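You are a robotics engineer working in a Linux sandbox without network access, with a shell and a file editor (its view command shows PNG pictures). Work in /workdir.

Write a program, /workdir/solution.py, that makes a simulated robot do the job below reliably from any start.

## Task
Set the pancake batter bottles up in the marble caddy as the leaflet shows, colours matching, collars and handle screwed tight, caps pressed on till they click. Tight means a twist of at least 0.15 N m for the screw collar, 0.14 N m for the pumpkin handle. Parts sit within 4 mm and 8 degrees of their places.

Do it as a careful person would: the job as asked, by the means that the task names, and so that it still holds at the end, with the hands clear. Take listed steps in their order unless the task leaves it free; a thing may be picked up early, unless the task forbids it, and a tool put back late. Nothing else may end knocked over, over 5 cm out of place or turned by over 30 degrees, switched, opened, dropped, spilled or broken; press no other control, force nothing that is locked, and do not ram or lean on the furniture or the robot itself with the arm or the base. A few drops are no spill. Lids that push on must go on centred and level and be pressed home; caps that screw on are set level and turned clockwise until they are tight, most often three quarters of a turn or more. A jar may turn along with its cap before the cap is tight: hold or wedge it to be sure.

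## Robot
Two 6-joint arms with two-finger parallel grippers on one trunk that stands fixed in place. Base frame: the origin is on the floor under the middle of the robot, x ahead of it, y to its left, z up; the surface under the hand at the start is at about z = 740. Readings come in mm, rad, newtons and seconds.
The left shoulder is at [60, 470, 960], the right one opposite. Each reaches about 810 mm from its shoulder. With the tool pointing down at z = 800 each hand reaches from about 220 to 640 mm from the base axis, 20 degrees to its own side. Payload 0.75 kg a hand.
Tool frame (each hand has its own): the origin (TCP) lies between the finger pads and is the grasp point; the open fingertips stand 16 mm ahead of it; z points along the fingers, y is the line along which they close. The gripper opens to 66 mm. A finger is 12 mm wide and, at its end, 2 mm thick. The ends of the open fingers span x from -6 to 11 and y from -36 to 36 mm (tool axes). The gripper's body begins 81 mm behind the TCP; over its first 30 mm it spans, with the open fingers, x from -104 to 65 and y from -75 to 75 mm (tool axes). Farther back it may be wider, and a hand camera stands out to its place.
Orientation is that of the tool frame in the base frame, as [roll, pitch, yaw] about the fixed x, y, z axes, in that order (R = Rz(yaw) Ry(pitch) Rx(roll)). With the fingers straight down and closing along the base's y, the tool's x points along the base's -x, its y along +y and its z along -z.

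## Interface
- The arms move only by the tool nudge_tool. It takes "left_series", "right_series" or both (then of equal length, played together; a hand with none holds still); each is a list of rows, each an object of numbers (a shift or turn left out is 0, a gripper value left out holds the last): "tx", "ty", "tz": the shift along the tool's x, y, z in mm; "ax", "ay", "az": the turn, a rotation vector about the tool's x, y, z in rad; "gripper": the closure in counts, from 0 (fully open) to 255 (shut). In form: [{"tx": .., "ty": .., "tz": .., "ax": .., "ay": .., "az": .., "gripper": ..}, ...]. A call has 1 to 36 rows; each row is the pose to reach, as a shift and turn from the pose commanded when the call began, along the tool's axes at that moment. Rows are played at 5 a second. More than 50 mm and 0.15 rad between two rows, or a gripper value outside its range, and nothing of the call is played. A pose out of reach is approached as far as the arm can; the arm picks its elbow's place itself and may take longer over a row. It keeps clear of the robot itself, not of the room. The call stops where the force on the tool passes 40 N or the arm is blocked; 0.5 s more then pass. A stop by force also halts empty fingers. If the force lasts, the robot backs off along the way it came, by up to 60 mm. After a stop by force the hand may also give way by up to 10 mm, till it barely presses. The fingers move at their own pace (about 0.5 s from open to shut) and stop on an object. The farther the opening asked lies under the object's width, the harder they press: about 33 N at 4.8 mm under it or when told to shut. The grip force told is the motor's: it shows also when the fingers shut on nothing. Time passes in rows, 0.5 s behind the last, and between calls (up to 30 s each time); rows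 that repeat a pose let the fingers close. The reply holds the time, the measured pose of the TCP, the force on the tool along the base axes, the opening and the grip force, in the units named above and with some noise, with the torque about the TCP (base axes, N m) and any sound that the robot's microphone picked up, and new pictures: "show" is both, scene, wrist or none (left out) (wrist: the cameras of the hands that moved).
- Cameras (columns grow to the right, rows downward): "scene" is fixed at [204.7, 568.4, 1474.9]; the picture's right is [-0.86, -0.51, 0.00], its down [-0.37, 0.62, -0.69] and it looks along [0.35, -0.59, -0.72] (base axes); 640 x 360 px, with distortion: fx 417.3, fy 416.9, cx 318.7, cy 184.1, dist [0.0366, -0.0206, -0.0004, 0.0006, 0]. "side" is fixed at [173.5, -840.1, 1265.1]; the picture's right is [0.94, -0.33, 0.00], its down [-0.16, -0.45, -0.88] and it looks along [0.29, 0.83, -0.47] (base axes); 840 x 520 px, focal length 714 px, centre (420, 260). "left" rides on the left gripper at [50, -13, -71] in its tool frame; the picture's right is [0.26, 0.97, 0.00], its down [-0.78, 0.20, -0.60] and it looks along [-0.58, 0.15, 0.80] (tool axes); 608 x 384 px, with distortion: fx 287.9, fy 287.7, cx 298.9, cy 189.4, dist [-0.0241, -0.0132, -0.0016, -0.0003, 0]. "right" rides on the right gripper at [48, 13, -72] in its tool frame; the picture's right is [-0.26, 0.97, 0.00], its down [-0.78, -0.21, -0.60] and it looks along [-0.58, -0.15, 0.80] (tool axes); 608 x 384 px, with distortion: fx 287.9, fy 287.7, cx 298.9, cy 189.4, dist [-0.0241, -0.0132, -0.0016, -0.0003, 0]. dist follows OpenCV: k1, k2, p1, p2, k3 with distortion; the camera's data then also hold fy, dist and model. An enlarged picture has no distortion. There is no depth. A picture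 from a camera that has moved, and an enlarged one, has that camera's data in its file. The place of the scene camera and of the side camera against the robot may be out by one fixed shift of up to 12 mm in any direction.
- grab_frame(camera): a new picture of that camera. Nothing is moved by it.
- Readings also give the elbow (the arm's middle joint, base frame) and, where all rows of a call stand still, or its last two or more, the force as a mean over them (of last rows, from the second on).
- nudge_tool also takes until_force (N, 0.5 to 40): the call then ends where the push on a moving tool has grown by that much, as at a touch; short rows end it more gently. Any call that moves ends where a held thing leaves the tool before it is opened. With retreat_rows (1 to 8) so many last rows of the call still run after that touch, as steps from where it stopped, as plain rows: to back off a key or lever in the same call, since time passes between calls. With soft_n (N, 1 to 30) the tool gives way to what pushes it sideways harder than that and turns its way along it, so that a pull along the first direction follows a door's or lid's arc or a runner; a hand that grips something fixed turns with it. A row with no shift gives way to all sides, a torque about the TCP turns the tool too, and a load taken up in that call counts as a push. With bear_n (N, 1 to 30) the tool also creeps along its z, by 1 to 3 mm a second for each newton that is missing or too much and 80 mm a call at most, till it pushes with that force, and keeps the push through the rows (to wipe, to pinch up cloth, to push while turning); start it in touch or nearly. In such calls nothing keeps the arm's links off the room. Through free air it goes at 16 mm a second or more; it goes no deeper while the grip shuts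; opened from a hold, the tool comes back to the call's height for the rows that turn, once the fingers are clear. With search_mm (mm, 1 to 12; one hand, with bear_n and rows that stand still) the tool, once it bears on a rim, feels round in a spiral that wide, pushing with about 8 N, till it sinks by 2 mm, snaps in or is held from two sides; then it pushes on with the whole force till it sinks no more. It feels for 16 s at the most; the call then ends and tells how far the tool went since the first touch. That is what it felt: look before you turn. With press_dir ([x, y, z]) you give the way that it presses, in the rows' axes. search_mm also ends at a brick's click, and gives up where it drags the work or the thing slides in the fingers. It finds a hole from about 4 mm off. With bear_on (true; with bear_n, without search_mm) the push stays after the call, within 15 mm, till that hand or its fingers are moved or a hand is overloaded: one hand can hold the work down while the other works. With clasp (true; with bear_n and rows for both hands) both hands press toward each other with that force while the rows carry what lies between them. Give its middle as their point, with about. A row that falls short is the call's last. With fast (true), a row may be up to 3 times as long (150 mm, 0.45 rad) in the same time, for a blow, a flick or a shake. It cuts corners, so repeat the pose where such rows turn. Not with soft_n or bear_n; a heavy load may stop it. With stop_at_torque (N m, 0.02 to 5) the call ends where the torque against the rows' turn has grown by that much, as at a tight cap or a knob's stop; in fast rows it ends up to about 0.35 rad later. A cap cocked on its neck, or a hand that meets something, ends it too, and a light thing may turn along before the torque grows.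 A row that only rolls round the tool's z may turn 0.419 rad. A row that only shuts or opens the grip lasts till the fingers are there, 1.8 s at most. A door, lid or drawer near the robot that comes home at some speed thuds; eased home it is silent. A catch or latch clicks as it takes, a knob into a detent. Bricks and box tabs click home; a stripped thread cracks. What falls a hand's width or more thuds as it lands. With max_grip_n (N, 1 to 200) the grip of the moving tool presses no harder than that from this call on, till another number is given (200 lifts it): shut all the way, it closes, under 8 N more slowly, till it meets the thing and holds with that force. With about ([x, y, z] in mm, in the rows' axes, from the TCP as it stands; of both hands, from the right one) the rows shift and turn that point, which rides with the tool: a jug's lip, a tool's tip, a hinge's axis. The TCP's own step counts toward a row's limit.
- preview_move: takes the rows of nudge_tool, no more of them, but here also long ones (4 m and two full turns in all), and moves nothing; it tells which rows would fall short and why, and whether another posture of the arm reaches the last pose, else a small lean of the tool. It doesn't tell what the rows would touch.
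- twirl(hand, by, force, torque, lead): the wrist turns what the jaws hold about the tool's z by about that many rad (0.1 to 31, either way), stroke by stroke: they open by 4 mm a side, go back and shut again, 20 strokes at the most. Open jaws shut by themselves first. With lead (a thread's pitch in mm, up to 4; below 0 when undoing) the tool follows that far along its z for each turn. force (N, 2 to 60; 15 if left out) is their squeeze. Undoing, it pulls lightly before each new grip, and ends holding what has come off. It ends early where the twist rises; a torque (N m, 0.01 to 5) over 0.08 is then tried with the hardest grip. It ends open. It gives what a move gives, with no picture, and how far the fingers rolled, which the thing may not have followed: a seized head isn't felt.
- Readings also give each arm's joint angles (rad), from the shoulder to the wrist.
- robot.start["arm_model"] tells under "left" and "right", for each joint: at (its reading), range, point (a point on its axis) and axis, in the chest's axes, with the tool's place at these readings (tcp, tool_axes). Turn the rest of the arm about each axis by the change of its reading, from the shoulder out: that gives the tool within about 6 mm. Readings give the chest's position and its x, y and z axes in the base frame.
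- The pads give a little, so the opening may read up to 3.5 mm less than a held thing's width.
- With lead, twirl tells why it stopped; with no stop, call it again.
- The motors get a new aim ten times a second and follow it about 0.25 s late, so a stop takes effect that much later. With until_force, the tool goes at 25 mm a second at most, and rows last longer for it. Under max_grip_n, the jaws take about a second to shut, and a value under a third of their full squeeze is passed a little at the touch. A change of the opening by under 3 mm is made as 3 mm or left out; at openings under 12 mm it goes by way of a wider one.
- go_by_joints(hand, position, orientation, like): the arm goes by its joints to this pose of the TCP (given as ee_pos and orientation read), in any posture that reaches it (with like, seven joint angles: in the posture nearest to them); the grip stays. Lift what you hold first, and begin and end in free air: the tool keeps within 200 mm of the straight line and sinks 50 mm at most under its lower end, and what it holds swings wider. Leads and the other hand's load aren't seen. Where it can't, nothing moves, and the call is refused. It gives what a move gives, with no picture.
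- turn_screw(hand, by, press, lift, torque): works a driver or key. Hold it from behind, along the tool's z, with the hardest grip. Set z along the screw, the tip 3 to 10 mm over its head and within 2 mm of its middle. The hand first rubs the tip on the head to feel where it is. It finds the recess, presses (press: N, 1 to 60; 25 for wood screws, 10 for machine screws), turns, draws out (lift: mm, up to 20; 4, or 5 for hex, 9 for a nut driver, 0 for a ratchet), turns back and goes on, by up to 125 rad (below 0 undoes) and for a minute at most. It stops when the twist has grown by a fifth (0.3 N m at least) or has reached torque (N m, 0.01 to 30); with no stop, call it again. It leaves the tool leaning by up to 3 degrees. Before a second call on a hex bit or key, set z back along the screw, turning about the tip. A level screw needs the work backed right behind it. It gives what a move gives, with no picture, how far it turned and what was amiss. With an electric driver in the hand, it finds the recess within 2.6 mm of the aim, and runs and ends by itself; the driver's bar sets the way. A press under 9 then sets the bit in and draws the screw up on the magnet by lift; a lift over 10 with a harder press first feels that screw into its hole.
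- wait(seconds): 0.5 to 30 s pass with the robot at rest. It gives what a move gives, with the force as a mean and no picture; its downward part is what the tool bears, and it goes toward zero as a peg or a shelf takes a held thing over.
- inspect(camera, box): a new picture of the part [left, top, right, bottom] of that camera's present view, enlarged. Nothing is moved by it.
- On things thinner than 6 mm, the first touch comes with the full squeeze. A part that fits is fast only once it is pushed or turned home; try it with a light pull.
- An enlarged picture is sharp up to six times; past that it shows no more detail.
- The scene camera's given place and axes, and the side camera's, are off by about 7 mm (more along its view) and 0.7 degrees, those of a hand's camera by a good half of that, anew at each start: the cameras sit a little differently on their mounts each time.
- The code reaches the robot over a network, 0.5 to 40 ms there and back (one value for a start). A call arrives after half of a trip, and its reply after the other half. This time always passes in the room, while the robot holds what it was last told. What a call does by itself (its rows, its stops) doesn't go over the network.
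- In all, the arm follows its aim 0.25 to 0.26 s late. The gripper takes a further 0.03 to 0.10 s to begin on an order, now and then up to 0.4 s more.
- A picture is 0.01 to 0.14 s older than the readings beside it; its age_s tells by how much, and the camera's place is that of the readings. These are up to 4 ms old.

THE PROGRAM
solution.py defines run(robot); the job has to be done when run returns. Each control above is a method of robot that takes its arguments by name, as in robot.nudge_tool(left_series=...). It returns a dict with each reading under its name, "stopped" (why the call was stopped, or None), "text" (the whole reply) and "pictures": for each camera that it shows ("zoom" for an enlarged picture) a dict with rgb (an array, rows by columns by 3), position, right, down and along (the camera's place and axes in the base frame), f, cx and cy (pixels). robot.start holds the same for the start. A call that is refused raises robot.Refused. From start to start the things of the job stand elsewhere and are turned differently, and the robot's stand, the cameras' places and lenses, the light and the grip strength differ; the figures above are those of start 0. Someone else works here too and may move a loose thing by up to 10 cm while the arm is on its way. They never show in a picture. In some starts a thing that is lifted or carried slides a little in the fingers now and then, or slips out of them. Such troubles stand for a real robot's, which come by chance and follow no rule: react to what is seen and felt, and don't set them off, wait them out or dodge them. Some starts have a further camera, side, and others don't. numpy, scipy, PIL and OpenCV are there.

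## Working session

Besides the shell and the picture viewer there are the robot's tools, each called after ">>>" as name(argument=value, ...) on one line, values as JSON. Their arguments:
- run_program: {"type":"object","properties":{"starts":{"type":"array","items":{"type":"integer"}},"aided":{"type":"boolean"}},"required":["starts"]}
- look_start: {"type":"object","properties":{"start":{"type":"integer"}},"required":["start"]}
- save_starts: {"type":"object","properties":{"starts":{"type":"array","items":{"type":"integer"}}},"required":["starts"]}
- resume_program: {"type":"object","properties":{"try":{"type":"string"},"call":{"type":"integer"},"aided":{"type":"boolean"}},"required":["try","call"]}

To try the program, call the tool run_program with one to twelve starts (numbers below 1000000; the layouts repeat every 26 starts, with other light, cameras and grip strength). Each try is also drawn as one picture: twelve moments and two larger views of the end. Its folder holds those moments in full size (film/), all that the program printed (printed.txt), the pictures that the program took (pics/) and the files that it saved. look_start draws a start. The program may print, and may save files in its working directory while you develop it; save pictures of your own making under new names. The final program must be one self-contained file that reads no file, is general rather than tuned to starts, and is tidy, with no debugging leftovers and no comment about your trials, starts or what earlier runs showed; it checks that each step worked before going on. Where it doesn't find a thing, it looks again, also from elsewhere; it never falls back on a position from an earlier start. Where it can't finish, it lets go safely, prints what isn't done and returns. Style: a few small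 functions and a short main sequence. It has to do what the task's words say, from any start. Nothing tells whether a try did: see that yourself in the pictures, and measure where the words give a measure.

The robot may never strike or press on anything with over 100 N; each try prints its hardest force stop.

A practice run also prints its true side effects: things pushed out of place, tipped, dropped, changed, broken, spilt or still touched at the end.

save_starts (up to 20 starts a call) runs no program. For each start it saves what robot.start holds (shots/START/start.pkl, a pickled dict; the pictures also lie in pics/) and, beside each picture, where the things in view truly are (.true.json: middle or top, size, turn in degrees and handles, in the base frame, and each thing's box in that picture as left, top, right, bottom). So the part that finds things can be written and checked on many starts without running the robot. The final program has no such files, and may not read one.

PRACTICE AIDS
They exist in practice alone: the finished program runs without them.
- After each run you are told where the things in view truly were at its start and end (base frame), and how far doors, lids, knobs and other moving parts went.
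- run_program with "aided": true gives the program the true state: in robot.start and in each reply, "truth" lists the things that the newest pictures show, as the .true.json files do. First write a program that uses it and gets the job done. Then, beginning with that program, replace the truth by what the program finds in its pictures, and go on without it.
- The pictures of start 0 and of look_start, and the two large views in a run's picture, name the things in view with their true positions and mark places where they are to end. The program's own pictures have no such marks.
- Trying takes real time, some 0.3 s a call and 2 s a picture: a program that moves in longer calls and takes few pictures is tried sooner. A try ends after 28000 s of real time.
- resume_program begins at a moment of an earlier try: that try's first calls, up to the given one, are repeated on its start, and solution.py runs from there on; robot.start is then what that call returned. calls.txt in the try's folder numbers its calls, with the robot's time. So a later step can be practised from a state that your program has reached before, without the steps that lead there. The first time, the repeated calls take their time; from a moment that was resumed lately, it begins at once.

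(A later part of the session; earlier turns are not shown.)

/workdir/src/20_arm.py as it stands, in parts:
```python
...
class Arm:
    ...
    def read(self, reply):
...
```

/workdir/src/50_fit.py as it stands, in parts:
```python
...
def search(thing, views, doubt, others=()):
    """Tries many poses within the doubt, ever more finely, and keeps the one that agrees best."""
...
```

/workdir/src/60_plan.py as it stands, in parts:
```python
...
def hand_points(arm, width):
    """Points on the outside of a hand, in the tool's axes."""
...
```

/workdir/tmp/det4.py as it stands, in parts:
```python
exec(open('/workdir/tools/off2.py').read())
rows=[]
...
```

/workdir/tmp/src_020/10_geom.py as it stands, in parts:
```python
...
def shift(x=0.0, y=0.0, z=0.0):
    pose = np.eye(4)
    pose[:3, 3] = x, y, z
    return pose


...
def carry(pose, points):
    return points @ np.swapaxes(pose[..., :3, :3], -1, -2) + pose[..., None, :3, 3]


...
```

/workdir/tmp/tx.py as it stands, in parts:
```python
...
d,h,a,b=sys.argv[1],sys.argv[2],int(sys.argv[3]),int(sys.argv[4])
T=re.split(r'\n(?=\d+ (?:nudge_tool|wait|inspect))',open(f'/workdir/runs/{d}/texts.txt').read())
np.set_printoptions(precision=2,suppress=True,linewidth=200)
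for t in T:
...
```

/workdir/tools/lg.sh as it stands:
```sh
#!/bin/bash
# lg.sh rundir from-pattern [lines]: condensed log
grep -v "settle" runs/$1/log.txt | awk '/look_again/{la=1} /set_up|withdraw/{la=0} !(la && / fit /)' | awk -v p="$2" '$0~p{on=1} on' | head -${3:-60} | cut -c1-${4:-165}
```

>>> run_program(starts=[0,7,8,24,15,1], aided=true)

```text
start 0: the program ran to its end; ended at 304 s after 155 calls; force stops 0; side effects: none; picture: runs/021_start0/film.png
truly, at the start (base frame, mm): batter bottle middle [351.0, 92.0, 795.0], turned -144.0 degrees; piping nozzle middle [606.0, -236.0, 759.0], turned 133.0 degrees; batter bottle middle [703.0, 204.0, 795.0], turned 6.0 degrees; piping nozzle middle [459.0, -154.0, 759.0], turned -93.0 degrees; batter bottle middle [346.0, -27.0, 795.0], turned -175.0 degrees; piping nozzle middle [456.0, -207.0, 759.0], turned 137.0 degrees; screw collar middle [483.0, -388.0, 750.0], turned -132.0 degrees; nozzle cap middle [582.0, -151.0, 751.0], turned 147.0 degrees; screw collar middle [590.0, -317.0, 750.0], turned -23.0 degrees; nozzle cap middle [647.0, -150.0, 751.0], turned 147.0 degrees; screw collar middle [692.0, -317.0, 750.0], turned 48.0 degrees; nozzle cap middle [504.0, -214.0, 751.0], turned -144.0 degrees; pumpkin handle middle [395.0, 235.0, 755.0], turned -87.0 degrees; marble caddy middle [540.0, -10.0, 765.0], turned -90.0 degrees; leaflet middle [785.0, -51.0, 873.0], turned -91.0 degrees
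truly, at the end (base frame, mm): batter bottle middle [351.0, 92.0, 795.0], turned -144.0 degrees; piping nozzle middle [606.0, -236.0, 759.0], turned 133.0 degrees; batter bottle middle [703.0, 204.0, 795.0], turned 6.0 degrees; piping nozzle middle [459.0, -154.0, 759.0], turned -93.0 degrees; batter bottle middle [346.0, -27.0, 795.0], turned -175.0 degrees; piping nozzle middle [456.0, -207.0, 759.0], turned 137.0 degrees; screw collar middle [483.0, -388.0, 750.0], turned -132.0 degrees; nozzle cap middle [582.0, -151.0, 751.0], turned 147.0 degrees; screw collar middle [590.0, -317.0, 750.0], turned -23.0 degrees; nozzle cap middle [647.0, -150.0, 751.0], turned 147.0 degrees; screw collar middle [692.0, -317.0, 750.0], turned 48.0 degrees; nozzle cap middle [504.0, -214.0, 751.0], turned -144.0 degrees; pumpkin handle middle [395.0, 235.0, 755.0], turned -87.0 degrees; sugar pumpkin middle [430.0, 440.0, 769.0], turned -90.0 degrees; fence biscuit middle [430.0, 522.0, 771.0], turned -90.0 degrees; marble caddy middle [540.0, -10.0, 765.0], turned -90.0 degrees
 handle: the fingers missed the handle
 handle: the fingers missed the handle
 handle: the fingers missed the handle
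 handle: the fingers missed the handle
   raise Failed(f"the fingers missed the {thing}")
<run_path>.Failed: the fingers missed the handle

start 7: the program ran to its end; ended at 323 s after 130 calls; force stops 0; side effects: none; picture: runs/021_start7/film.png
truly, at the start (base frame, mm): batter bottle middle [446.0, 340.0, 795.0], turned 124.0 degrees; piping nozzle middle [647.0, -312.0, 759.0], turned 172.0 degrees; batter bottle middle [569.0, 241.0, 795.0], turned 162.0 degrees; piping nozzle middle [408.0, -210.0, 759.0], turned -136.0 degrees; batter bottle middle [639.0, 262.0, 795.0], turned -90.0 degrees; piping nozzle middle [648.0, -169.0, 759.0], turned 77.0 degrees; screw collar middle [475.0, -321.0, 750.0], turned 16.0 degrees; nozzle cap middle [560.0, -176.0, 751.0], turned -46.0 degrees; screw collar middle [302.0, -161.0, 750.0], turned -178.0 degrees; nozzle cap middle [396.0, -20.0, 751.0], turned -91.0 degrees; screw collar middle [504.0, -119.0, 750.0], turned 87.0 degrees; nozzle cap middle [562.0, -300.0, 751.0], turned 128.0 degrees; pumpkin handle middle [385.0, 160.0, 755.0], turned 2.0 degrees; marble caddy middle [540.0, 40.0, 765.0], turned -90.0 degrees; sugar pumpkin middle [430.0, 490.0, 769.0], turned -90.0 degrees; handle rest middle [650.0, 340.0, 760.0], turned -90.0 degrees
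truly, at the end (base frame, mm): batter bottle middle [446.0, 340.0, 795.0], turned 124.0 degrees; piping nozzle middle [647.0, -312.0, 759.0], turned 172.0 degrees; batter bottle middle [569.0, 241.0, 795.0], turned 162.0 degrees; piping nozzle middle [408.0, -210.0, 759.0], turned -136.0 degrees; batter bottle middle [639.0, 262.0, 795.0], turned -90.0 degrees; piping nozzle middle [648.0, -169.0, 759.0], turned 77.0 degrees; screw collar middle [475.0, -321.0, 750.0], turned 16.0 degrees; nozzle cap middle [560.0, -176.0, 751.0], turned -46.0 degrees; screw collar middle [302.0, -161.0, 750.0], turned -178.0 degrees; nozzle cap middle [396.0, -20.0, 751.0], turned -91.0 degrees; screw collar middle [504.0, -119.0, 750.0], turned 87.0 degrees; nozzle cap middle [562.0, -300.0, 751.0], turned 128.0 degrees; pumpkin handle middle [540.0, 40.0, 864.0], turned 149.0 degrees; sugar pumpkin middle [430.0, 490.0, 769.0], turned -90.0 degrees; fence biscuit middle [430.0, 572.0, 771.0], turned -90.0 degrees; bat biscuit middle [485.0, 580.0, 781.0], turned -90.0 degrees

start 8: the program ran to its end; ended at 530 s after 229 calls; force stops 0; side effects: pb handle is still touched; picture: runs/021_start8/film.png
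truly, at the start (base frame, mm): batter bottle middle [374.0, 293.0, 795.0], turned -137.0 degrees; piping nozzle middle [627.0, -150.0, 759.0], turned 8.0 degrees; batter bottle middle [352.0, 30.0, 795.0], turned 139.0 degrees; piping nozzle middle [351.0, -343.0, 759.0], turned 23.0 degrees; batter bottle middle [546.0, 186.0, 795.0], turned 42.0 degrees; piping nozzle middle [433.0, -307.0, 759.0], turned 84.0 degrees; screw collar middle [516.0, -149.0, 750.0], turned 78.0 degrees; nozzle cap middle [358.0, -60.0, 751.0], turned -87.0 degrees; screw collar middle [546.0, -219.0, 750.0], turned 49.0 degrees; nozzle cap middle [699.0, -323.0, 751.0], turned 118.0 degrees; screw collar middle [279.0, -158.0, 750.0], turned 132.0 degrees; nozzle cap middle [643.0, -340.0, 751.0], turned -150.0 degrees; pumpkin handle middle [731.0, 304.0, 755.0], turned -9.0 degrees; marble caddy middle [540.0, -10.0, 765.0], turned -90.0 degrees; sugar pumpkin middle [430.0, 440.0, 769.0], turned -90.0 degrees; leaflet middle [791.0, -46.0, 873.0], turned -88.0 degrees
truly, at the end (base frame, mm): batter bottle middle [374.0, 293.0, 795.0], turned -137.0 degrees; piping nozzle middle [627.0, -150.0, 759.0], turned 8.0 degrees; batter bottle middle [352.0, 30.0, 795.0], turned 139.0 degrees; piping nozzle middle [351.0, -343.0, 759.0], turned 23.0 degrees; batter bottle middle [546.0, 186.0, 795.0], turned 42.0 degrees; piping nozzle middle [433.0, -307.0, 759.0], turned 84.0 degrees; screw collar middle [516.0, -149.0, 750.0], turned 78.0 degrees; nozzle cap middle [358.0, -60.0, 751.0], turned -87.0 degrees; screw collar middle [546.0, -219.0, 750.0], turned 49.0 degrees; nozzle cap middle [699.0, -323.0, 751.0], turned 118.0 degrees; screw collar middle [279.0, -158.0, 750.0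], turned 132.0 degrees; nozzle cap middle [643.0, -340.0, 751.0], turned -150.0 degrees; pumpkin handle middle [405.0, -11.0, 891.0], turned -53.0 degrees; marble caddy middle [540.0, -10.0, 765.0], turned -90.0 degrees; leaflet middle [791.0, -46.0, 873.0], turned -88.0 degrees
 handle: the handle is not to be seen
 handle: out of the left arm's reach
 handle: out of the left arm's reach
 handle: the caddy is not where it was
aise Failed(f"the {landmark} is not where it was")
<run_path>.Failed: the caddy is not where it was

start 24: the program ran to its end; ended at 238 s after 79 calls; force stops 1, the hardest at 40 N; side effects: none; picture: runs/021_start24/film.png
truly, at the start (base frame, mm): batter bottle middle [393.0, 93.0, 795.0], turned 86.0 degrees; piping nozzle middle [647.0, -68.0, 759.0], turned -106.0 degrees; batter bottle middle [474.0, 319.0, 795.0], turned -39.0 degrees; piping nozzle middle [395.0, -272.0, 759.0], turned -95.0 degrees; batter bottle middle [503.0, 419.0, 795.0], turned 19.0 degrees; piping nozzle middle [449.0, -74.0, 759.0], turned 91.0 degrees; screw collar middle [340.0, -4.0, 750.0], turned 123.0 degrees; nozzle cap middle [429.0, -145.0, 751.0], turned 38.0 degrees; screw collar middle [588.0, -167.0, 750.0], turned 171.0 degrees; nozzle cap middle [515.0, -299.0, 751.0], turned 47.0 degrees; screw collar middle [446.0, -202.0, 750.0], turned 174.0 degrees; nozzle cap middle [284.0, 18.0, 751.0], turned 18.0 degrees; pumpkin handle middle [787.0, 344.0, 755.0], turned -153.0 degrees; marble caddy middle [540.0, 90.0, 765.0], turned -90.0 degrees
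truly, at the end (base frame, mm): batter bottle middle [393.0, 93.0, 795.0], turned 86.0 degrees; piping nozzle middle [647.0, -68.0, 759.0], turned -106.0 degrees; batter bottle middle [474.0, 319.0, 795.0], turned -39.0 degrees; piping nozzle middle [395.0, -272.0, 759.0], turned -95.0 degrees; batter bottle middle [503.0, 419.0, 795.0], turned 19.0 degrees; piping nozzle middle [449.0, -74.0, 759.0], turned 91.0 degrees; screw collar middle [340.0, -4.0, 750.0], turned 123.0 degrees; nozzle cap middle [429.0, -145.0, 751.0], turned 38.0 degrees; screw collar middle [588.0, -167.0, 750.0], turned 171.0 degrees; nozzle cap middle [515.0, -299.0, 751.0], turned 47.0 degrees; screw collar middle [446.0, -202.0, 750.0], turned 174.0 degrees; nozzle cap middle [284.0, 18.0, 751.0], turned 18.0 degrees; pumpkin handle middle [800.0, 349.0, 755.0], turned -147.0 degrees; marble caddy middle [540.0, 90.0, 765.0], turned -90.0 degrees
 handle: the left arm was stopped: stopped in row 4 (left hand): the force on the tool passed its limit at 40 N (the readings are from after the stop); the commanded pose is now the measured one
 handle: no way to bring the handle to its place
 handle: no way to bring the handle to its place
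 handle: no way to bring the handle to its place
 way to bring the {thing} to its place")
<run_path>.Failed: no way to bring the handle to its place

start 15: the program ran to its end; ended at 418 s after 185 calls; force stops 0; side effects: none; picture: runs/021_start15/film.png
truly, at the start (base frame, mm): batter bottle middle [726.0, 286.0, 795.0], turned 52.0 degrees; piping nozzle middle [345.0, -335.0, 759.0], turned 73.0 degrees; batter bottle middle [484.0, 109.0, 795.0], turned 2.0 degrees; piping nozzle middle [474.0, -267.0, 759.0], turned 169.0 degrees; batter bottle middle [376.0, -100.0, 795.0], turned 79.0 degrees; piping nozzle middle [496.0, -375.0, 759.0], turned 105.0 degrees; screw collar middle [327.0, -234.0, 750.0], turned 117.0 degrees; nozzle cap middle [359.0, -484.0, 751.0], turned 104.0 degrees; screw collar middle [417.0, -322.0, 750.0], turned -83.0 degrees; nozzle cap middle [405.0, -173.0, 751.0], turned -29.0 degrees; screw collar middle [716.0, -348.0, 750.0], turned 83.0 degrees; nozzle cap middle [432.0, -450.0, 751.0], turned 87.0 degrees; pumpkin handle middle [427.0, 192.0, 755.0], turned -98.0 degrees; marble caddy middle [540.0, -110.0, 765.0], turned -90.0 degrees; sugar pumpkin middle [430.0, 340.0, 769.0], turned -90.0 degrees; handle rest middle [650.0, 190.0, 760.0], turned -90.0 degrees
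truly, at the end (base frame, mm): batter bottle middle [726.0, 286.0, 795.0], turned 52.0 degrees; piping nozzle middle [345.0, -335.0, 759.0], turned 73.0 degrees; batter bottle middle [484.0, 109.0, 795.0], turned 2.0 degrees; piping nozzle middle [474.0, -267.0, 759.0], turned 169.0 degrees; batter bottle middle [374.0, -99.0, 795.0], turned 78.0 degrees; piping nozzle middle [496.0, -375.0, 759.0], turned 105.0 degrees; screw collar middle [327.0, -234.0, 750.0], turned 117.0 degrees; nozzle cap middle [359.0, -484.0, 751.0], turned 104.0 degrees; screw collar middle [417.0, -322.0, 750.0], turned -83.0 degrees; nozzle cap middle [405.0, -173.0, 751.0], turned -29.0 degrees; screw collar middle [716.0, -348.0, 750.0], turned 83.0 degrees; nozzle cap middle [432.0, -450.0, 751.0], turned 87.0 degrees; pumpkin handle middle [540.0, -110.0, 864.0], turned 27.0 degrees; fence biscuit middle [430.0, 422.0, 771.0], turned -90.0 degrees; sugar pumpkin middle [430.0, 340.0, 769.0], turned -90.0 degrees; fence biscuit middle [430.0, 515.0, 771.0], turned -90.0 degrees

start 1: the program ran to its end; ended at 334 s after 185 calls; force stops 0; side effects: none; picture: runs/021_start1/film.png
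truly, at the start (base frame, mm): batter bottle middle [361.0, 332.0, 795.0], turned 172.0 degrees; piping nozzle middle [421.0, 276.0, 759.0], turned 102.0 degrees; batter bottle middle [510.0, 255.0, 795.0], turned 100.0 degrees; piping nozzle middle [258.0, -83.0, 759.0], turned 39.0 degrees; batter bottle middle [375.0, 62.0, 795.0], turned -166.0 degrees; piping nozzle middle [545.0, -46.0, 759.0], turned -79.0 degrees; screw collar middle [490.0, -210.0, 750.0], turned 153.0 degrees; nozzle cap middle [586.0, -295.0, 751.0], turned -88.0 degrees; screw collar middle [470.0, -98.0, 750.0], turned 39.0 degrees; nozzle cap middle [600.0, -143.0, 751.0], turned -58.0 degrees; screw collar middle [693.0, -198.0, 750.0], turned 154.0 degrees; nozzle cap middle [348.0, -54.0, 751.0], turned -12.0 degrees; pumpkin handle middle [735.0, 413.0, 755.0], turned 43.0 degrees; marble caddy middle [540.0, 90.0, 765.0], turned -90.0 degrees
truly, at the end (base frame, mm): batter bottle middle [361.0, 332.0, 795.0], turned 172.0 degrees; piping nozzle middle [421.0, 276.0, 759.0], turned 102.0 degrees; batter bottle middle [510.0, 255.0, 795.0], turned 100.0 degrees; piping nozzle middle [258.0, -83.0, 759.0], turned 39.0 degrees; batter bottle middle [375.0, 62.0, 795.0], turned -166.0 degrees; piping nozzle middle [545.0, -46.0, 759.0], turned -79.0 degrees; screw collar middle [490.0, -210.0, 750.0], turned 153.0 degrees; nozzle cap middle [586.0, -295.0, 751.0], turned -88.0 degrees; screw collar middle [470.0, -98.0, 750.0], turned 39.0 degrees; nozzle cap middle [600.0, -143.0, 751.0], turned -58.0 degrees; screw collar middle [693.0, -198.0, 750.0], turned 154.0 degrees; nozzle cap middle [348.0, -54.0, 751.0], turned -12.0 degrees; pumpkin handle middle [340.0, 144.0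, 755.0], turned -45.0 degrees; marble caddy middle [540.0, 90.0, 765.0], turned -90.0 degrees
 handle: the fingers missed the handle
 handle: the fingers missed the handle
 handle: the fingers missed the handle
 handle: the fingers missed the handle
   raise Failed(f"the fingers missed the {thing}")
<run_path>.Failed: the fingers missed the handle
```

```bash
cd /workdir; tools/lg.sh 021_start7 set_up 100 170; echo; tools/lg.sh 021_start0 set_up 8
```

```text
 set_up #13 t32 handle
  pick #13 t32 right handle [ -4.  -1. 160.]
   fit handle 0.76 pivot [-2.15 -2.99 -0.09] turn [ 1.01 -0.76  0.09]  v0017_handle
     grip [386.6  84.4 765.8] F [ 0.4  0.  -0.3] T [ 0.05  0.   -0.04] -0.05 w 40.3 32.7
  way [right ease 0.77 slant 45 h 10>40]
  seat #31 t93 right [545.  39. 782.]
   watch az 85 el 19 far 202
   watch az 121 el 17 far 248
   fit handle 0.87 pivot [ 2.71  0.35 -0.82] turn [ 1.37 -1.07  0.01] l [ 0.2 -1.2 -1.2] 0.86 n176 l [-0.1 -1.2 -1.7] 0.84 n267 v0037_handle
     -> off [ 4.56  2.98 -4.31] tilt [ 1.23 -0.55 -0.25]
   watch az 115 el 19 far 202
   watch az 161 el 18 far 299
   fit handle 0.81 pivot [-0.61  0.71  1.14] turn [-0.17 -0.05  0.  ] l [ 0.6 -1.  -1.1] 0.86 n228 l [ 0.1 -0.3 -0.8] 0.85 n242 v0046_handle
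     -> off [ 1.94 -0.9  28.81] tilt [-0.09 -0.19  0.03]
   watch az 97 el 28 far 304
   fit handle 0.81 pivot [0.23 0.03 0.08] turn [ 0.05 -0.26  0.  ] l [ 0.2 -0.3 -0.7] 0.84 n233 l [-0.5 -0.5 -1.1] 0.86 n237 v0053_handle
     -> off [-0.31 -0.7  13.82] tilt [-0.07 -0.11  0.13]
     lower [544.1  37.  781.1] F [-1.7 -2.2 -0.4] T [ 0.13 -0.04  0.03] -0.04 w 40.3 33.6
   watch az 161 el 18 far 301
   fit handle 0.80 pivot [-0.65 -0.02 -0.37] turn [ 0.54 -0.8   0.  ] l [-0.5 -0.7 -1.5] 0.88 n226 l [ 0.1 -0.6 -0.9] 0.83 n223 v0065_handle
     -> off [ 0.3  -0.3  -1.32] tilt [-0.23 -0.19 -0.05]
  let_go #65 t154 right handle
  check #68 t157 right handle [545.  39. 782.] 42.00
   watch az 97 el 29 far 305
   fit handle 0.80 pivot [ 0.16  0.29 -1.88] turn [-0.23 -0.04  0.  ] l [ 0.1 -0.6 -0.9] 0.85 n220 l [-0.3 -0.5 -0.9] 0.88 n225 v0073_handle
     -> off [ 0.27 -0.31 -1.88] tilt [-0.23 -0.04  0.  ]
  screw #74 t170 handle
   stroke left 35.0 [320.  70.]
   fit handle 0.67 pivot [-1.52  0.97 -0.77] turn [-0.14  0.75  0.01]  v0078_handle
     stroke [544.4  42.8 941.9] F [-2.7  0.  -0.2] T [-0.06 -0.03  0.06] 0.05 w 40.0 33.2
     stroke [544.5  42.9 944. ] F [-1.3  0.   0.4] T [0.03 0.18 0.06] 0.18 w 40.0 32.4
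     stroke [544.7  43.5 943.4] F [-4.1  2.9 -1.4] T [-0.06 -0.2   0.06] -0.07 w 40.3 33.2
     stroke [544.3  42.  943.8] F [-0.9 -1.  -0.5] T [-0.07  0.2   0.11] 0.26 w 40.0 32.8
     stroke [544.4  42.1 943.2] F [-1.5  1.  -0.3] T [-0.05  0.12  0.09] 0.18 w 40.0 32.7
     stroke [544.3  43.6 942.1] F [-3.3  1.   0.6] T [-0.07  0.    0.04] 0.05 w 40.0 32.4
     stroke [544.7  43.6 941.1] F [-3.2  2.5 -0.5] T [ 0.04 -0.26  0.05] -0.13 w 40.3 33.8
     stroke [544.6  42.6 942.5] F [-3.   1.9 -0.1] T [-0.07  0.    0.09] 0.10 w 40.3 32.9
     stroke [544.6  42.5 941.5] F [-2.5  0.9 -0.3] T [-0.07  0.02  0.06] 0.08 w 40.0 32.7
     stroke [544.2  43.2 941.1] F [-1.4  0.7  0.6] T [0.01 0.18 0.07] 0.19 w 40.0 32.7
     stroke [544.4  42.9 940.9] F [-3.7  1.9 -0.8] T [-0.06  0.14  0.07] 0.17 w 40.3 32.8
     stroke [544.3  42.7 940. ] F [-1.5  0.5 -0.4] T [-0.12  0.07  0.05] 0.11 w 40.0 33.4
     stroke [544.8  42.9 939.1] F [-4.2  2.7  0.1] T [-0.02 -0.15  0.08] -0.02 w 40.0 32.9
     stroke [544.5  43.2 939.9] F [-3.6  2.4  0.7] T [-0.08 -0.01  0.09] 0.09 w 40.0 33.2
     stroke [544.5  41.8 939.2] F [-1.2  0.   1. ] T [-0.13  0.25  0.1 ] 0.29 w 40.0 33.0
      ! 115 nudge_tool stopped in row 6 (left hand): the torque grew by the amount asked; the commanded pose is now the measured one []
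     stroke [542.   41.3 938.7] F [ 0.1  0.5 -2.4] T [-0.22  0.07 -0.24] -0.09 w 40.3 32.8
     stroke [541.5  40.1 934.2] F [ 3.7 -4.   0.8] T [ 0.3  -0.07  0.3 ] 0.08 w 40.3 32.5
   let_go #117 t300 left handle
  watch az -85 el 19 far 252
  check #121 t308 left handle [545.  39. 782.] 35.00
   watch az -120 el 17 far 301
   fit handle 0.86 pivot [-0.05 -0.05  1.09] turn [-0.36  0.01  0.  ] r [ 0.8  1.2 -1.7] 0.88 n178 r [ 1.3  1.6 -1.7] 0.86 n192 v0126_handle
     -> off [-0.06 -1.   -5.91] tilt [-0.36  0.01  0.  ]
 withdraw #127 t318
 == saved c0130_end t 323 cpu 41

 set_up #13 t33 handle
  pick #13 t33 left handle [ -4.  -0. 160.]
   fit handle 0.73 pivot [ 0.49 -0.45 -1.01] turn [ 0.74 -2.08 -0.12]  v0017_handle
     grip [320.7 239.  827.6] F [ 0.4 -1.  -0.2] T [ 0.01 -0.03  0.  ] -0.01 w 0.0 26.2
   FAILED Failed('the fingers missed the handle')
 withdraw #37 t88
 look_again #40 t97
 set_up #53 t131 handle
```

```bash
cd /workdir; sed -n '/set_up/,/FAILED/p' runs/021_start0/log.txt | head -8 | cut -c1-170; awk '/^(1[3-9]|2[0-2]) /{on=1} /^23 /{exit} on' runs/021_start0/texts.txt | grep -v "^right\|^chest\|^left_grip\|^left_finger\|^left_ft\|^left_elbow\|^left_orie\|^$" | cut -c1-260 | head -50
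```

```text
 set_up #13 t33 handle
  pick #13 t33 left handle [ -4.  -0. 160.]
   fit handle 0.73 pivot [ 0.49 -0.45 -1.01] turn [ 0.74 -2.08 -0.12]  v0017_handle
   settle 7 [-0.12 -1.13 49.19] [-1.4  2.1  0.1]
   settle 10 [-0.69  0.76 63.36] [-1.   1.9 -0.5]
     grip [320.7 239.  827.6] F [ 0.4 -1.  -0.2] T [ 0.01 -0.03  0.  ] -0.01 w 0.0 26.2
   FAILED Failed('the fingers missed the handle')
 set_up #53 t131 handle
13 nudge_tool {'left_series': 15, 'right_series': 15, 'show': 'wrist'} 
 time_s: 32.6
left_ee_pos: [330.4, 200.5, 1057.0]
left_force: [0.7, -0.2, -1.0]
left_joint angles: [0.796, -0.089, 0.0, 1.705, -0.026, 1.278, -0.415]
left joints allow a turn about the tool's z of: [2.618, -3.491]
14 nudge_tool {'right_series': 11} 
 time_s: 65.3
left_ee_pos: [329.8, 199.0, 1062.1]
left_force: [0.3, -0.8, -0.8]
left_mean force: [0.26, -0.54, -0.13]
left_joint angles: [0.799, -0.096, 0.0, 1.7, -0.024, 1.274, -0.415]
15 nudge_tool {'left_series': 28} 
 time_s: 71.2
left_ee_pos: [316.6, 227.7, 826.5]
left_force: [-0.4, -0.2, 1.1]
left_joint angles: [1.075, 0.216, 0.0, 2.391, -1.326, 0.606, -0.911]
left hand out of reach, approached as far as the arm can: row 26 (row 26: the arm would meet the robot's body; short by 13.0 mm and 0.0 rad)
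left joints allow a turn about the tool's z of: [0.0, 0.0]
16 wait {'seconds': 0.5} 
 time_s: 72.2
left_ee_pos: [316.4, 227.9, 826.3]
left_force: [0.7, -0.5, 1.2]
left_mean force: [0.46, -0.23, 1.42]
left_joint angles: [1.075, 0.216, 0.0, 2.391, -1.326, 0.606, -0.911]
17 inspect {'camera': 'left', 'box': [178, 107, 381, 235]} 
 2.98 times; it has an f, cx and cy of its own
18 nudge_tool {'left_series': 5} 
 time_s: 73.5
left_ee_pos: [316.2, 228.2, 826.1]
left_force: [0.1, -1.2, 1.6]
left_joint angles: [1.075, 0.218, 0.0, 2.393, -1.326, 0.606, -0.908]
left hand out of reach, approached as far as the arm can: row 2 (row 2: the arm would meet the robot's body; short by 15.0 mm and 0.017 rad)
left joints allow a turn about the tool's z of: [0.0, 0.0]
19 nudge_tool {'left_series': 6} 
 time_s: 74.2
left_ee_pos: [316.4, 228.2, 826.1]
left_force: [0.6, -0.3, 0.9]
left_joint angles: [1.075, 0.218, 0.0, 2.393, -1.326, 0.606, -0.908]
left hand out of reach, approached as far as the arm can: row 1 (row 1: the arm would meet the robot's body; short by 14.0 mm and 0.017 rad)
left joints allow a turn about the tool's z of: [0.0, 0.0]
20 nudge_tool {'left_series': 6} 
 time_s: 75.0
left_ee_pos: [316.3, 228.3, 826.0]
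left_force: [0.0, -0.1, 1.2]
left_joint angles: [1.075, 0.218, 0.0, 2.393, -1.326, 0.606, -0.908]
left hand out of reach, approached as far as the arm can: row 1 (row 1: the arm would meet the robot's body; short by 14.0 mm and 0.017 rad)
left joints allow a turn about the tool's z of: [0.0, 0.0]
21 nudge_tool {'left_series': 6} 
 time_s: 75.7
```

```bash
cd /workdir; grep -c "out of reach" runs/02[01]*/texts.txt | tr '\n' ' '; echo; sed -n '/set_up/,/look_again/p' runs/021_start24/log.txt | head -12 | cut -c1-200; echo; tools/lg.sh 021_start8 set_up 32 170; echo; tools/lg.sh 021_start15 set_up 100 170 | grep -v "^ *stroke \[" | head -50
```

```text
runs/020_start0/texts.txt:0 runs/020_start1/texts.txt:2 runs/020_start11/texts.txt:4 runs/020_start4/texts.txt:0 runs/020_start5/texts.txt:0 runs/020_start6/texts.txt:17 runs/020_start8/texts.txt:0 runs/020_start9/texts.txt:0 runs/021_start0/texts.txt:68 runs/021_start1/texts.txt:68 runs/021_start15/texts.txt:0 runs/021_start24/texts.txt:0 runs/021_start7/texts.txt:0 runs/021_start8/texts.txt:1 
 set_up #13 t32 handle
  relay #13 t32 handle
   pick #13 t32 left handle [ -6.   5. 122.]
    fit handle 0.72 pivot [-0.76  0.9  -0.29] turn [0.33 0.21 0.37]  v0017_handle
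    settle 3 [-0.16 -0.76  2.14] [-0.1  0.3  0.1]
       ! 29 nudge_tool stopped in row 4 (left hand): the force on the tool passed its limit at 40 N (the readings are from after the stop); the commanded pose is now the measured one []
    FAILED Failed('the left arm was stopped: stopped in row 4 (left hand): the force on the tool passed its limit at 40 N (the readings are from after the stop); the commanded pose is now the measured
 withdraw #29 t88
 look_again #32 t95
 set_up #45 t129 handle
  relay #45 t129 handle
   FAILED Failed('no way to bring the handle to its place')

 set_up #13 t32 handle
  relay #13 t32 handle
   pick #13 t32 left handle [ -8.  -6. 116.]
    fit handle 0.69 pivot [-0.65 -1.82 -0.71] turn [-2.05  1.03 -1.05]  v0017_handle
      grip [719.7 272.4 765.7] F [-0.2 -0.4  0.3] T [0.11 0.02 0.07] -0.01 w 14.8 33.0
   way [left ease -0.01 slant -75 h 215>180]
   set_down #26 t84 left [138. 150. 748.]
    fit handle 0.29 pivot [ 3.92  1.73 -7.26] turn [1.32 4.84 0.14]  v0030_handle
    let_go #41 t108 left handle
  pick #44 t111 left handle [ -3.  -2. 160.]
   fit handle 0.55 pivot [-6.73  6.31 -0.02] turn [-0.41 -0.45 -1.84]  v0048_handle
     grip [285.3 154.1 765. ] F [-0.2 -0.9  2.2] T [ 0.01 -0.03  0.03] 0.04 w 40.0 33.3
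  way [left ease 0.92 slant 45 h 35>275]
  seat #55 t138 left [535. -12. 782.]
   watch az -110 el 18 far 202
   watch az -171 el 19 far 253
   fit handle 0.28 pivot [ 0.05  1.03 -4.37] turn [ 8.11 12.84 -0.88] r [-0.   0.5 -1.7] 0.86 n270 r [-3.   0.3  0.2] 0.83 n207 v0061_handle
     -> off [-36.97  25.6   -2.79] tilt [ 8.74 13.63 -1.15]
   watch az -121 el 18 far 202
   watch az -171 el 18 far 301
   fit handle 0.22 pivot [-1.22  1.23  3.21] turn [ 3.53  8.61 -0.22] r [ 0.1  0.3 -1.2] 0.84 n209 r [-1.9  0.   0.1] 0.84 n225 v0070_handle
   FAILED Failed('the handle is not to be seen')
 withdraw #70 t175
  set_down #72 t181 left [183.  43. 748.]
   fit handle 0.41 pivot [ 1.91  3.75 -1.54] turn [-0.61  0.89  0.  ]  v0076_handle
   let_go #79 t195 left handle
 look_again #84 t203
 set_up #97 t237 handle
  pick #97 t237 left handle [ -3.  -3. 160.]
   fit handle 0.76 pivot [-0.52  0.8  -0.01] turn [-0.41  1.43 -0.02]  v0101_handle
     grip [299.2 150.7 766.4] F [ 0.9 -0.5  1.7] T [ 0.03 -0.01 -0.03] -0.01 w 40.2 33.1
  way [left ease 0.92 slant 45 h 40>275]

 set_up #13 t32 handle
  pick #13 t32 left handle [ -6.   1. 158.]
   fit handle 0.75 pivot [ 0.26 -0.53 -0.49] turn [ 0.25  0.29 -0.11]  v0017_handle
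     grip [362.8 193.1 766.6] F [ 0.  -0.4 -0.2] T [-0.07  0.07 -0.01] 0.02 w 40.5 26.7
  way [left ease 0.30 slant 60 h 355>310]
  seat #27 t91 left [ 541. -119.  782.]
   watch az -96 el 19 far 201
   watch az -36 el 28 far 203
   fit handle 0.72 pivot [ 0.53 -1.8  -0.09] turn [-0.06  0.62  0.01] r [ 0.9  0.4 -1.8] 0.89 n211 r [ 0.9  0.2 -2.2] 0.77 n51 v0033_handle
     -> off [-3.63  0.04 -1.21] tilt [ 0.31  0.96 -0.32]
   watch az -101 el 19 far 198
   watch az -135 el 18 far 250
   fit handle 0.79 pivot [-1.5   2.1  -0.14] turn [-0.93 -0.42  0.  ] r [ 0.6 -0.5 -1.5] 0.88 n203 r [ 0.7  0.8 -1.3] 0.83 n220 v0042_handle
     -> off [ 0.61  0.61 27.41] tilt [-1.11 -0.35  0.28]
   watch az -91 el 19 far 250
   fit handle 0.88 pivot [ 0.29 -0.74 -0.01] turn [ 0.01 -0.03 -0.  ] r [ 0.7  0.9 -1.2] 0.82 n216 r [ 0.8 -0.3 -2.1] 0.87 n201 v0054_handle
     -> off [-0.07 -0.32 14.47] tilt [-0.01  0.05 -0.07]
     lower [ 544.  -120.2  791. ] F [-3.5  4.6  3.4] T [ 0.01 -0.04  0.01] -0.05 w 40.5 26.9
   watch az -166 el 19 far 302
   fit handle 0.86 pivot [-0.38  1.35  0.21] turn [ 0.92  0.55 -0.01] r [ 0.5 -0.5 -1.9] 0.82 n201 r [-2.2 -0.2 -0.8] 0.79 n205 v0067_handle
     -> off [1.43 1.96 9.2 ] tilt [ 1.31  0.04 -0.46]
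   watch az -91 el 19 far 250
   fit handle 0.86 pivot [ 0.3  -0.14  0.38] turn [-0.13  0.09  0.  ] r [-1.8 -0.1 -0.7] 0.81 n207 r [ 0.6 -0.3 -1.8] 0.87 n199 v0082_handle
     -> off [-1.87  3.34 13.74] tilt [0.78 0.67 0.21]
     lower [ 543.2 -120.5  791.4] F [ 0.  -0.3  1.4] T [0.15 0.01 0.01] -0.15 w 40.5 27.2
   watch az -166 el 18 far 301
   fit handle 0.84 pivot [ 0.12 -0.25 -0.31] turn [0.47 0.34 0.  ] r [ 0.7 -0.3 -2. ] 0.83 n197 r [-2.1  0.1 -0.8] 0.81 n204 v0098_handle
     -> off [ 2.35 -1.66  9.01] tilt [-0.21  0.01  0.55]
   watch az -91 el 19 far 253
   fit handle 0.88 pivot [-0.07 -0.66 -0.34] turn [-0.82 -0.59  0.  ] r [-1.9  0.1 -0.8] 0.79 n207 r [ 0.6 -0.3 -1.9] 0.88 n200 v0107_handle
     -> off [ 0.49 -1.7  15.68] tilt [-0.51 -0.16  0.2 ]
     lower [ 540.4 -119.3  785.9] F [-1.7  1.5 -0.3] T [-0.02  0.   -0.01] 0.01 w 40.5 26.7
   watch az -166 el 19 far 300
   fit handle 0.84 pivot [-0.01  0.93  1.72] turn [-0.02 -0.05 -0.  ] r [ 0.6 -0.3 -1.9] 0.89 n186 r [-2.  -0.1 -0.6] 0.79 n196 v0120_handle
     -> off [-0.28  1.    3.33] tilt [ 0.49  0.05 -0.28]
  let_go #120 t231 left handle
  check #123 t234 left handle [ 541. -119.  782.] 42.00
   watch az -90 el 19 far 251
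   fit handle 0.87 pivot [ 0.83  0.16 -1.46] turn [ 0.16  0.24 -0.  ] r [-1.8  0.1 -0.7] 0.81 n196 r [ 0.7 -0.2 -2. ] 0.87 n186 v0129_handle
     -> off [ 0.18  0.59 -1.46] tilt [ 0.16  0.24 -0.  ]
  screw #130 t251 handle
   stroke right 15.0 [115.  70.]
   fit handle 0.79 pivot [ 0.44  0.16 -0.91] turn [ 0.08  0.27 -0.  ]  v0134_handle
      ! 168 nudge_tool stopped in row 5 (right hand): the torque grew by the amount asked; the commanded pose is now the measured one []
   let_go #172 t390 right handle
  watch az 86 el 19 far 303
  check #176 t398 right handle [ 541. -119.  782.] 35.00
   watch az 151 el 19 far 304
   fit handle 0.80 pivot [ 0.06 -0.05  0.86] turn [-0.08  0.06 -0.  ] l [-1.5  1.  -1.4] 0.85 n195 l [-0.9 -0.6  0.1] 0.89 n222 v0181_handle
     -> off [-0.09 -0.26 -6.14] tilt [-0.08  0.06 -0.  ]
```

```bash
cd /workdir; grep -h "out of reach" runs/020_start{1,11,6}/texts.txt runs/021_start8/texts.txt | sed 's/.*(row/(row/' | cut -c1-110 | sort | uniq -c | sort -rn | head -12; tools/lg.sh 021_start8 'set_up #97' 40 170 | tail -n +5 | head -30; cd runs/021_start8; python3 - <<'E'
import cv2,numpy as np
a=[cv2.imread(f'v{n:04}_handle.jpg') for n in (17,30,48,76,61,70)]
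cv2.imwrite('/workdir/tmp/m.png',cv2.resize(np.vstack([np.hstack(a[:4]),np.hstack(a[4:])]),None,fx=.65,fy=.65,interpolation=cv2.INTER_AREA))
E
```

```text
      5 (row 1: the arm would meet the robot's body; short by 5.0 mm and 0.017 rad)
      4 (row 2: the arm would meet the robot's body; short by 7.0 mm and 0.017 rad)
      2 (row 2: the arm would meet the robot's body; short by 8.0 mm and 0.017 rad)
      2 (row 1: the arm would meet the robot's body; short by 4.0 mm and 0.017 rad)
      1 (row 3: the arm would meet the robot's body; short by 9.0 mm and 0.017 rad)
      1 (row 2: the arm would meet the robot's body; short by 9.0 mm and 0.017 rad)
      1 (row 2: the arm would meet the robot's body; short by 5.0 mm and 0.035 rad)
      1 (row 2: the arm would meet the robot's body; short by 4.0 mm and 0.0 rad)
      1 (row 2: the arm would meet the robot's body; short by 3.0 mm and 0.0 rad)
      1 (row 2: the arm would meet the robot's body; short by 14.0 mm and 0.0 rad)
      1 (row 20: the arm would meet the robot's body; short by 8.0 mm and 0.0 rad)
      1 (row 1: the arm would meet the robot's body; short by 9.0 mm and 0.0 rad)
  way [left ease 0.92 slant 45 h 40>275]
  seat #110 t269 left [535. -12. 782.]
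   watch az -151 el 18 far 198
   watch az -86 el 18 far 299
   fit handle 0.85 pivot [ 1.58 -0.38 -1.23] turn [-6.47 -0.14  0.14] r [-1.7  0.2 -0. ] 0.73 n253 r [ 0.3  0.6 -1.1] 0.86 n139 v0116_handle
     -> off [  0.39 -14.17  -3.13] tilt [-6.22  0.28  0.27]
   watch az -121 el 18 far 206
   watch az -177 el 27 far 300
   fit handle 0.83 pivot [-3.01  2.21  0.74] turn [-0.33 -0.39 -0.  ] r [ 0.2  0.3 -1.2] 0.84 n208 r [-1.   0.5  0.1] 0.87 n225 v0125_handle
     -> off [-1.18  1.62 25.96] tilt [-0.31 -0.02  0.62]
   FAILED Failed("out of the left arm's reach")
 withdraw #125 t307
  set_down #127 t312 left [233.  43. 748.]
   fit handle 0.72 pivot [-1.96  2.29 -3.03] turn [-0.48 -1.13 -0.  ]  v0131_handle
   let_go #137 t329 left handle
 look_again #142 t338
 set_up #155 t371 handle
  pick #155 t371 left handle [ -3.  -3. 160.]
   fit handle 0.75 pivot [-0.79  0.66 -0.38] turn [-0.88  0.79  0.06]  v0159_handle
     grip [348.2 153.2 767.4] F [ 0.9  0.  -0.3] T [ 0.07 -0.08  0.03] 0.03 w 40.0 32.2
  way [left ease 0.92 slant 45 h 45>275]
  seat #174 t407 left [535. -12. 782.]
   watch az -110 el 19 far 201
   watch az -171 el 19 far 250
   fit handle 0.57 pivot [ 4.19 -1.37  3.35] turn [-12.26   0.41  -0.08] r [ 0.2  0.  -1.7] 0.86 n275 r [-3.3 -0.1  0.4] 0.66 n210 v0180_handle
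     -> off [  0.67 -31.81   5.88] tilt [-12.07   1.1   -0.15]
   FAILED Failed("out of the left arm's reach")
 withdraw #182 t428
  set_down #183 t429 left [188. 150. 748.]
   fit handle 0.69 pivot [-4.7  -5.71 -3.15] turn [ 3.3  -0.89 -0.02]  v0186_handle
```

View /workdir/tmp/m.png

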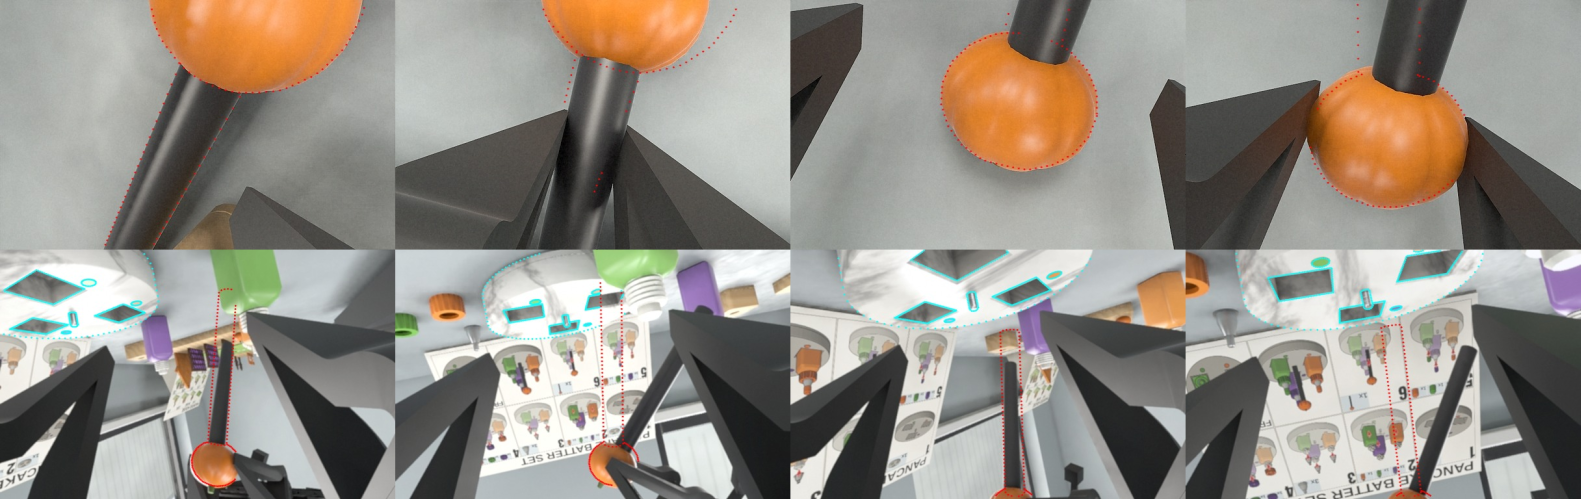

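```bash
cd /workdir; cat > tmp/body.py <<'E'
exec(open('/workdir/tools/off2.py').read())
class A: pass
seen=set(); free=[]
for f in sorted(glob.glob('runs/0[12]*/texts.txt')):
    for blk in re.split(r'\n(?=\d+ (?:nudge_tool|wait|inspect))',open(f).read()):
        for h in('left','right'):
            m=re.search(h+r'_ee_pos: (.*)\n.*'+h+r'_orientation: (.*)\n'.replace('.*'+h,h,0),blk) if 0 else None
            p=re.search(h+r'_ee_pos: (\[.*\])',blk); o=re.search(h+r'_orientation: (\[.*\])',blk); w=re.search(h+r'_grip_width: (.*)',blk)
            if not p: continue
            T=shift(*eval(p[1])); T[:3,:3]=Rotation.from_euler('xyz',eval(o[1])).as_matrix(); a=A(); a.side=1 if h=='left' else -1
            hp=hand_points(a,float(w[1])); P=carry(T,hp); d=np.maximum(P[:,0]-180,P[:,2]-840); k=d.argmin()
            hit=re.search(h+r" hand out of reach.*?row \d+: (.*?);",blk)
            key=(f,tuple((T[:3,3]//15).tolist()),bool(hit))
            if key in seen: continue
            seen.add(key)
            if hit: print('HIT',f[5:17],blk[:4],h,T[:3,3].round(),T[:3,2].round(2),'pt',hp[k].round(),P[k].round(),round(d[k]),hit[1][-14:])
            elif d[k]<32: free.append((d[k],f[5:17],h,hp[k].round(),P[k].round()))
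for x in sorted(free,key=lambda x:x[0])[:12]: print('free',*x)
E
python3 tmp/body.py
```

```text
HIT 020_start1/t 1217 right [622. -53. 775.] [ 0.24  0.85 -0.46] pt [-104.   22. -135.] [ 520. -115.  899.] 340  the shoulder)
HIT 020_start11/ 479  right [280. -97. 814.] [ 0.74 -0.12 -0.66] pt [ 52.   5. -90.] [181. -73. 834.] 1 e robot's body
HIT 020_start11/ 483  right [280. -98. 770.] [ 0.74 -0.12 -0.66] pt [  35.  -22. -130.] [157. -98. 829.] -11 e robot's body
HIT 020_start6/t 1006 left [235.  96. 795.] [-0.03  0.05 -1.  ] pt [-21. -46. -39.] [185.  94. 835.] 5 e robot's body
HIT 020_start6/t 1065 right [243.  18. 804.] [ 0.13  0.16 -0.98] pt [ 31.  50. -50.] [180.  -2. 843.] 3 e robot's body
HIT 021_start0/t 15 n left [317. 228. 826.] [ 0.63 -0.   -0.78] pt [-104.   22.  -81.] [185. 207. 824.] 5 e robot's body
HIT 021_start0/t 96 n left [315. 228. 827.] [ 0.63 -0.01 -0.78] pt [-104.   22.  -81.] [183. 206. 825.] 3 e robot's body
HIT 021_start1/t 36 n left [287.  96. 827.] [ 0.46  0.45 -0.77] pt [-104.  -22.  -81.] [176.  22. 823.] -4 e robot's body
HIT 021_start1/t 39 n left [287.  98. 824.] [ 0.45  0.46 -0.76] pt [-104.  -22.  -81.] [176.  24. 819.] -4 e robot's body
HIT 021_start1/t 77 n left [294.  90. 824.] [ 0.46  0.47 -0.75] pt [-104.  -22.  -81.] [184.  13. 817.] 4 e robot's body
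HIT 021_start8/t 227  right [214. -89. 829.] [-0.15  0.37 -0.92] pt [12. 38.  5.] [175. -82. 833.] -5 e robot's body
free -9.202429223260651 020_start11/ right [  28.  -75. -103.] [ 171. -154.  816.]
free -7.662233961178771 020_start11/ right [  28.  -75. -103.] [ 172. -118.  832.]
free -5.439583654170406 021_start8/t right [12. 38.  5.] [175. -82. 833.]
free -4.151542209345507 021_start1/t left [-104.  -22.  -81.] [176.  22. 822.]
free -3.4036351705897516 020_start6/t right [ 31.  50. -50.] [177.  -6. 833.]
free -2.4427388460439943 020_start6/t right [ 31.  50. -50.] [178.  -6. 833.]
free -1.3759730235422012 020_start1/t right [  35.  -22. -130.] [ 174. -169.  839.]
free -0.23410228055490734 019_start2/t right [ 63.   5. -80.] [ 180. -158.  831.]
free 0.02365425664370946 020_start6/t right [ 27.  52. -39.] [180.   3. 835.]
free 0.30027877019097104 021_start1/t left [-104.  -22.  -81.] [180.  24. 817.]
free 0.315653043090947 020_start9/t left [  28.  -75. -103.] [ 180. -107.  831.]
free 0.5771970584801807 020_start11/ right [ 52.   5. -90.] [181. -73. 834.]
```

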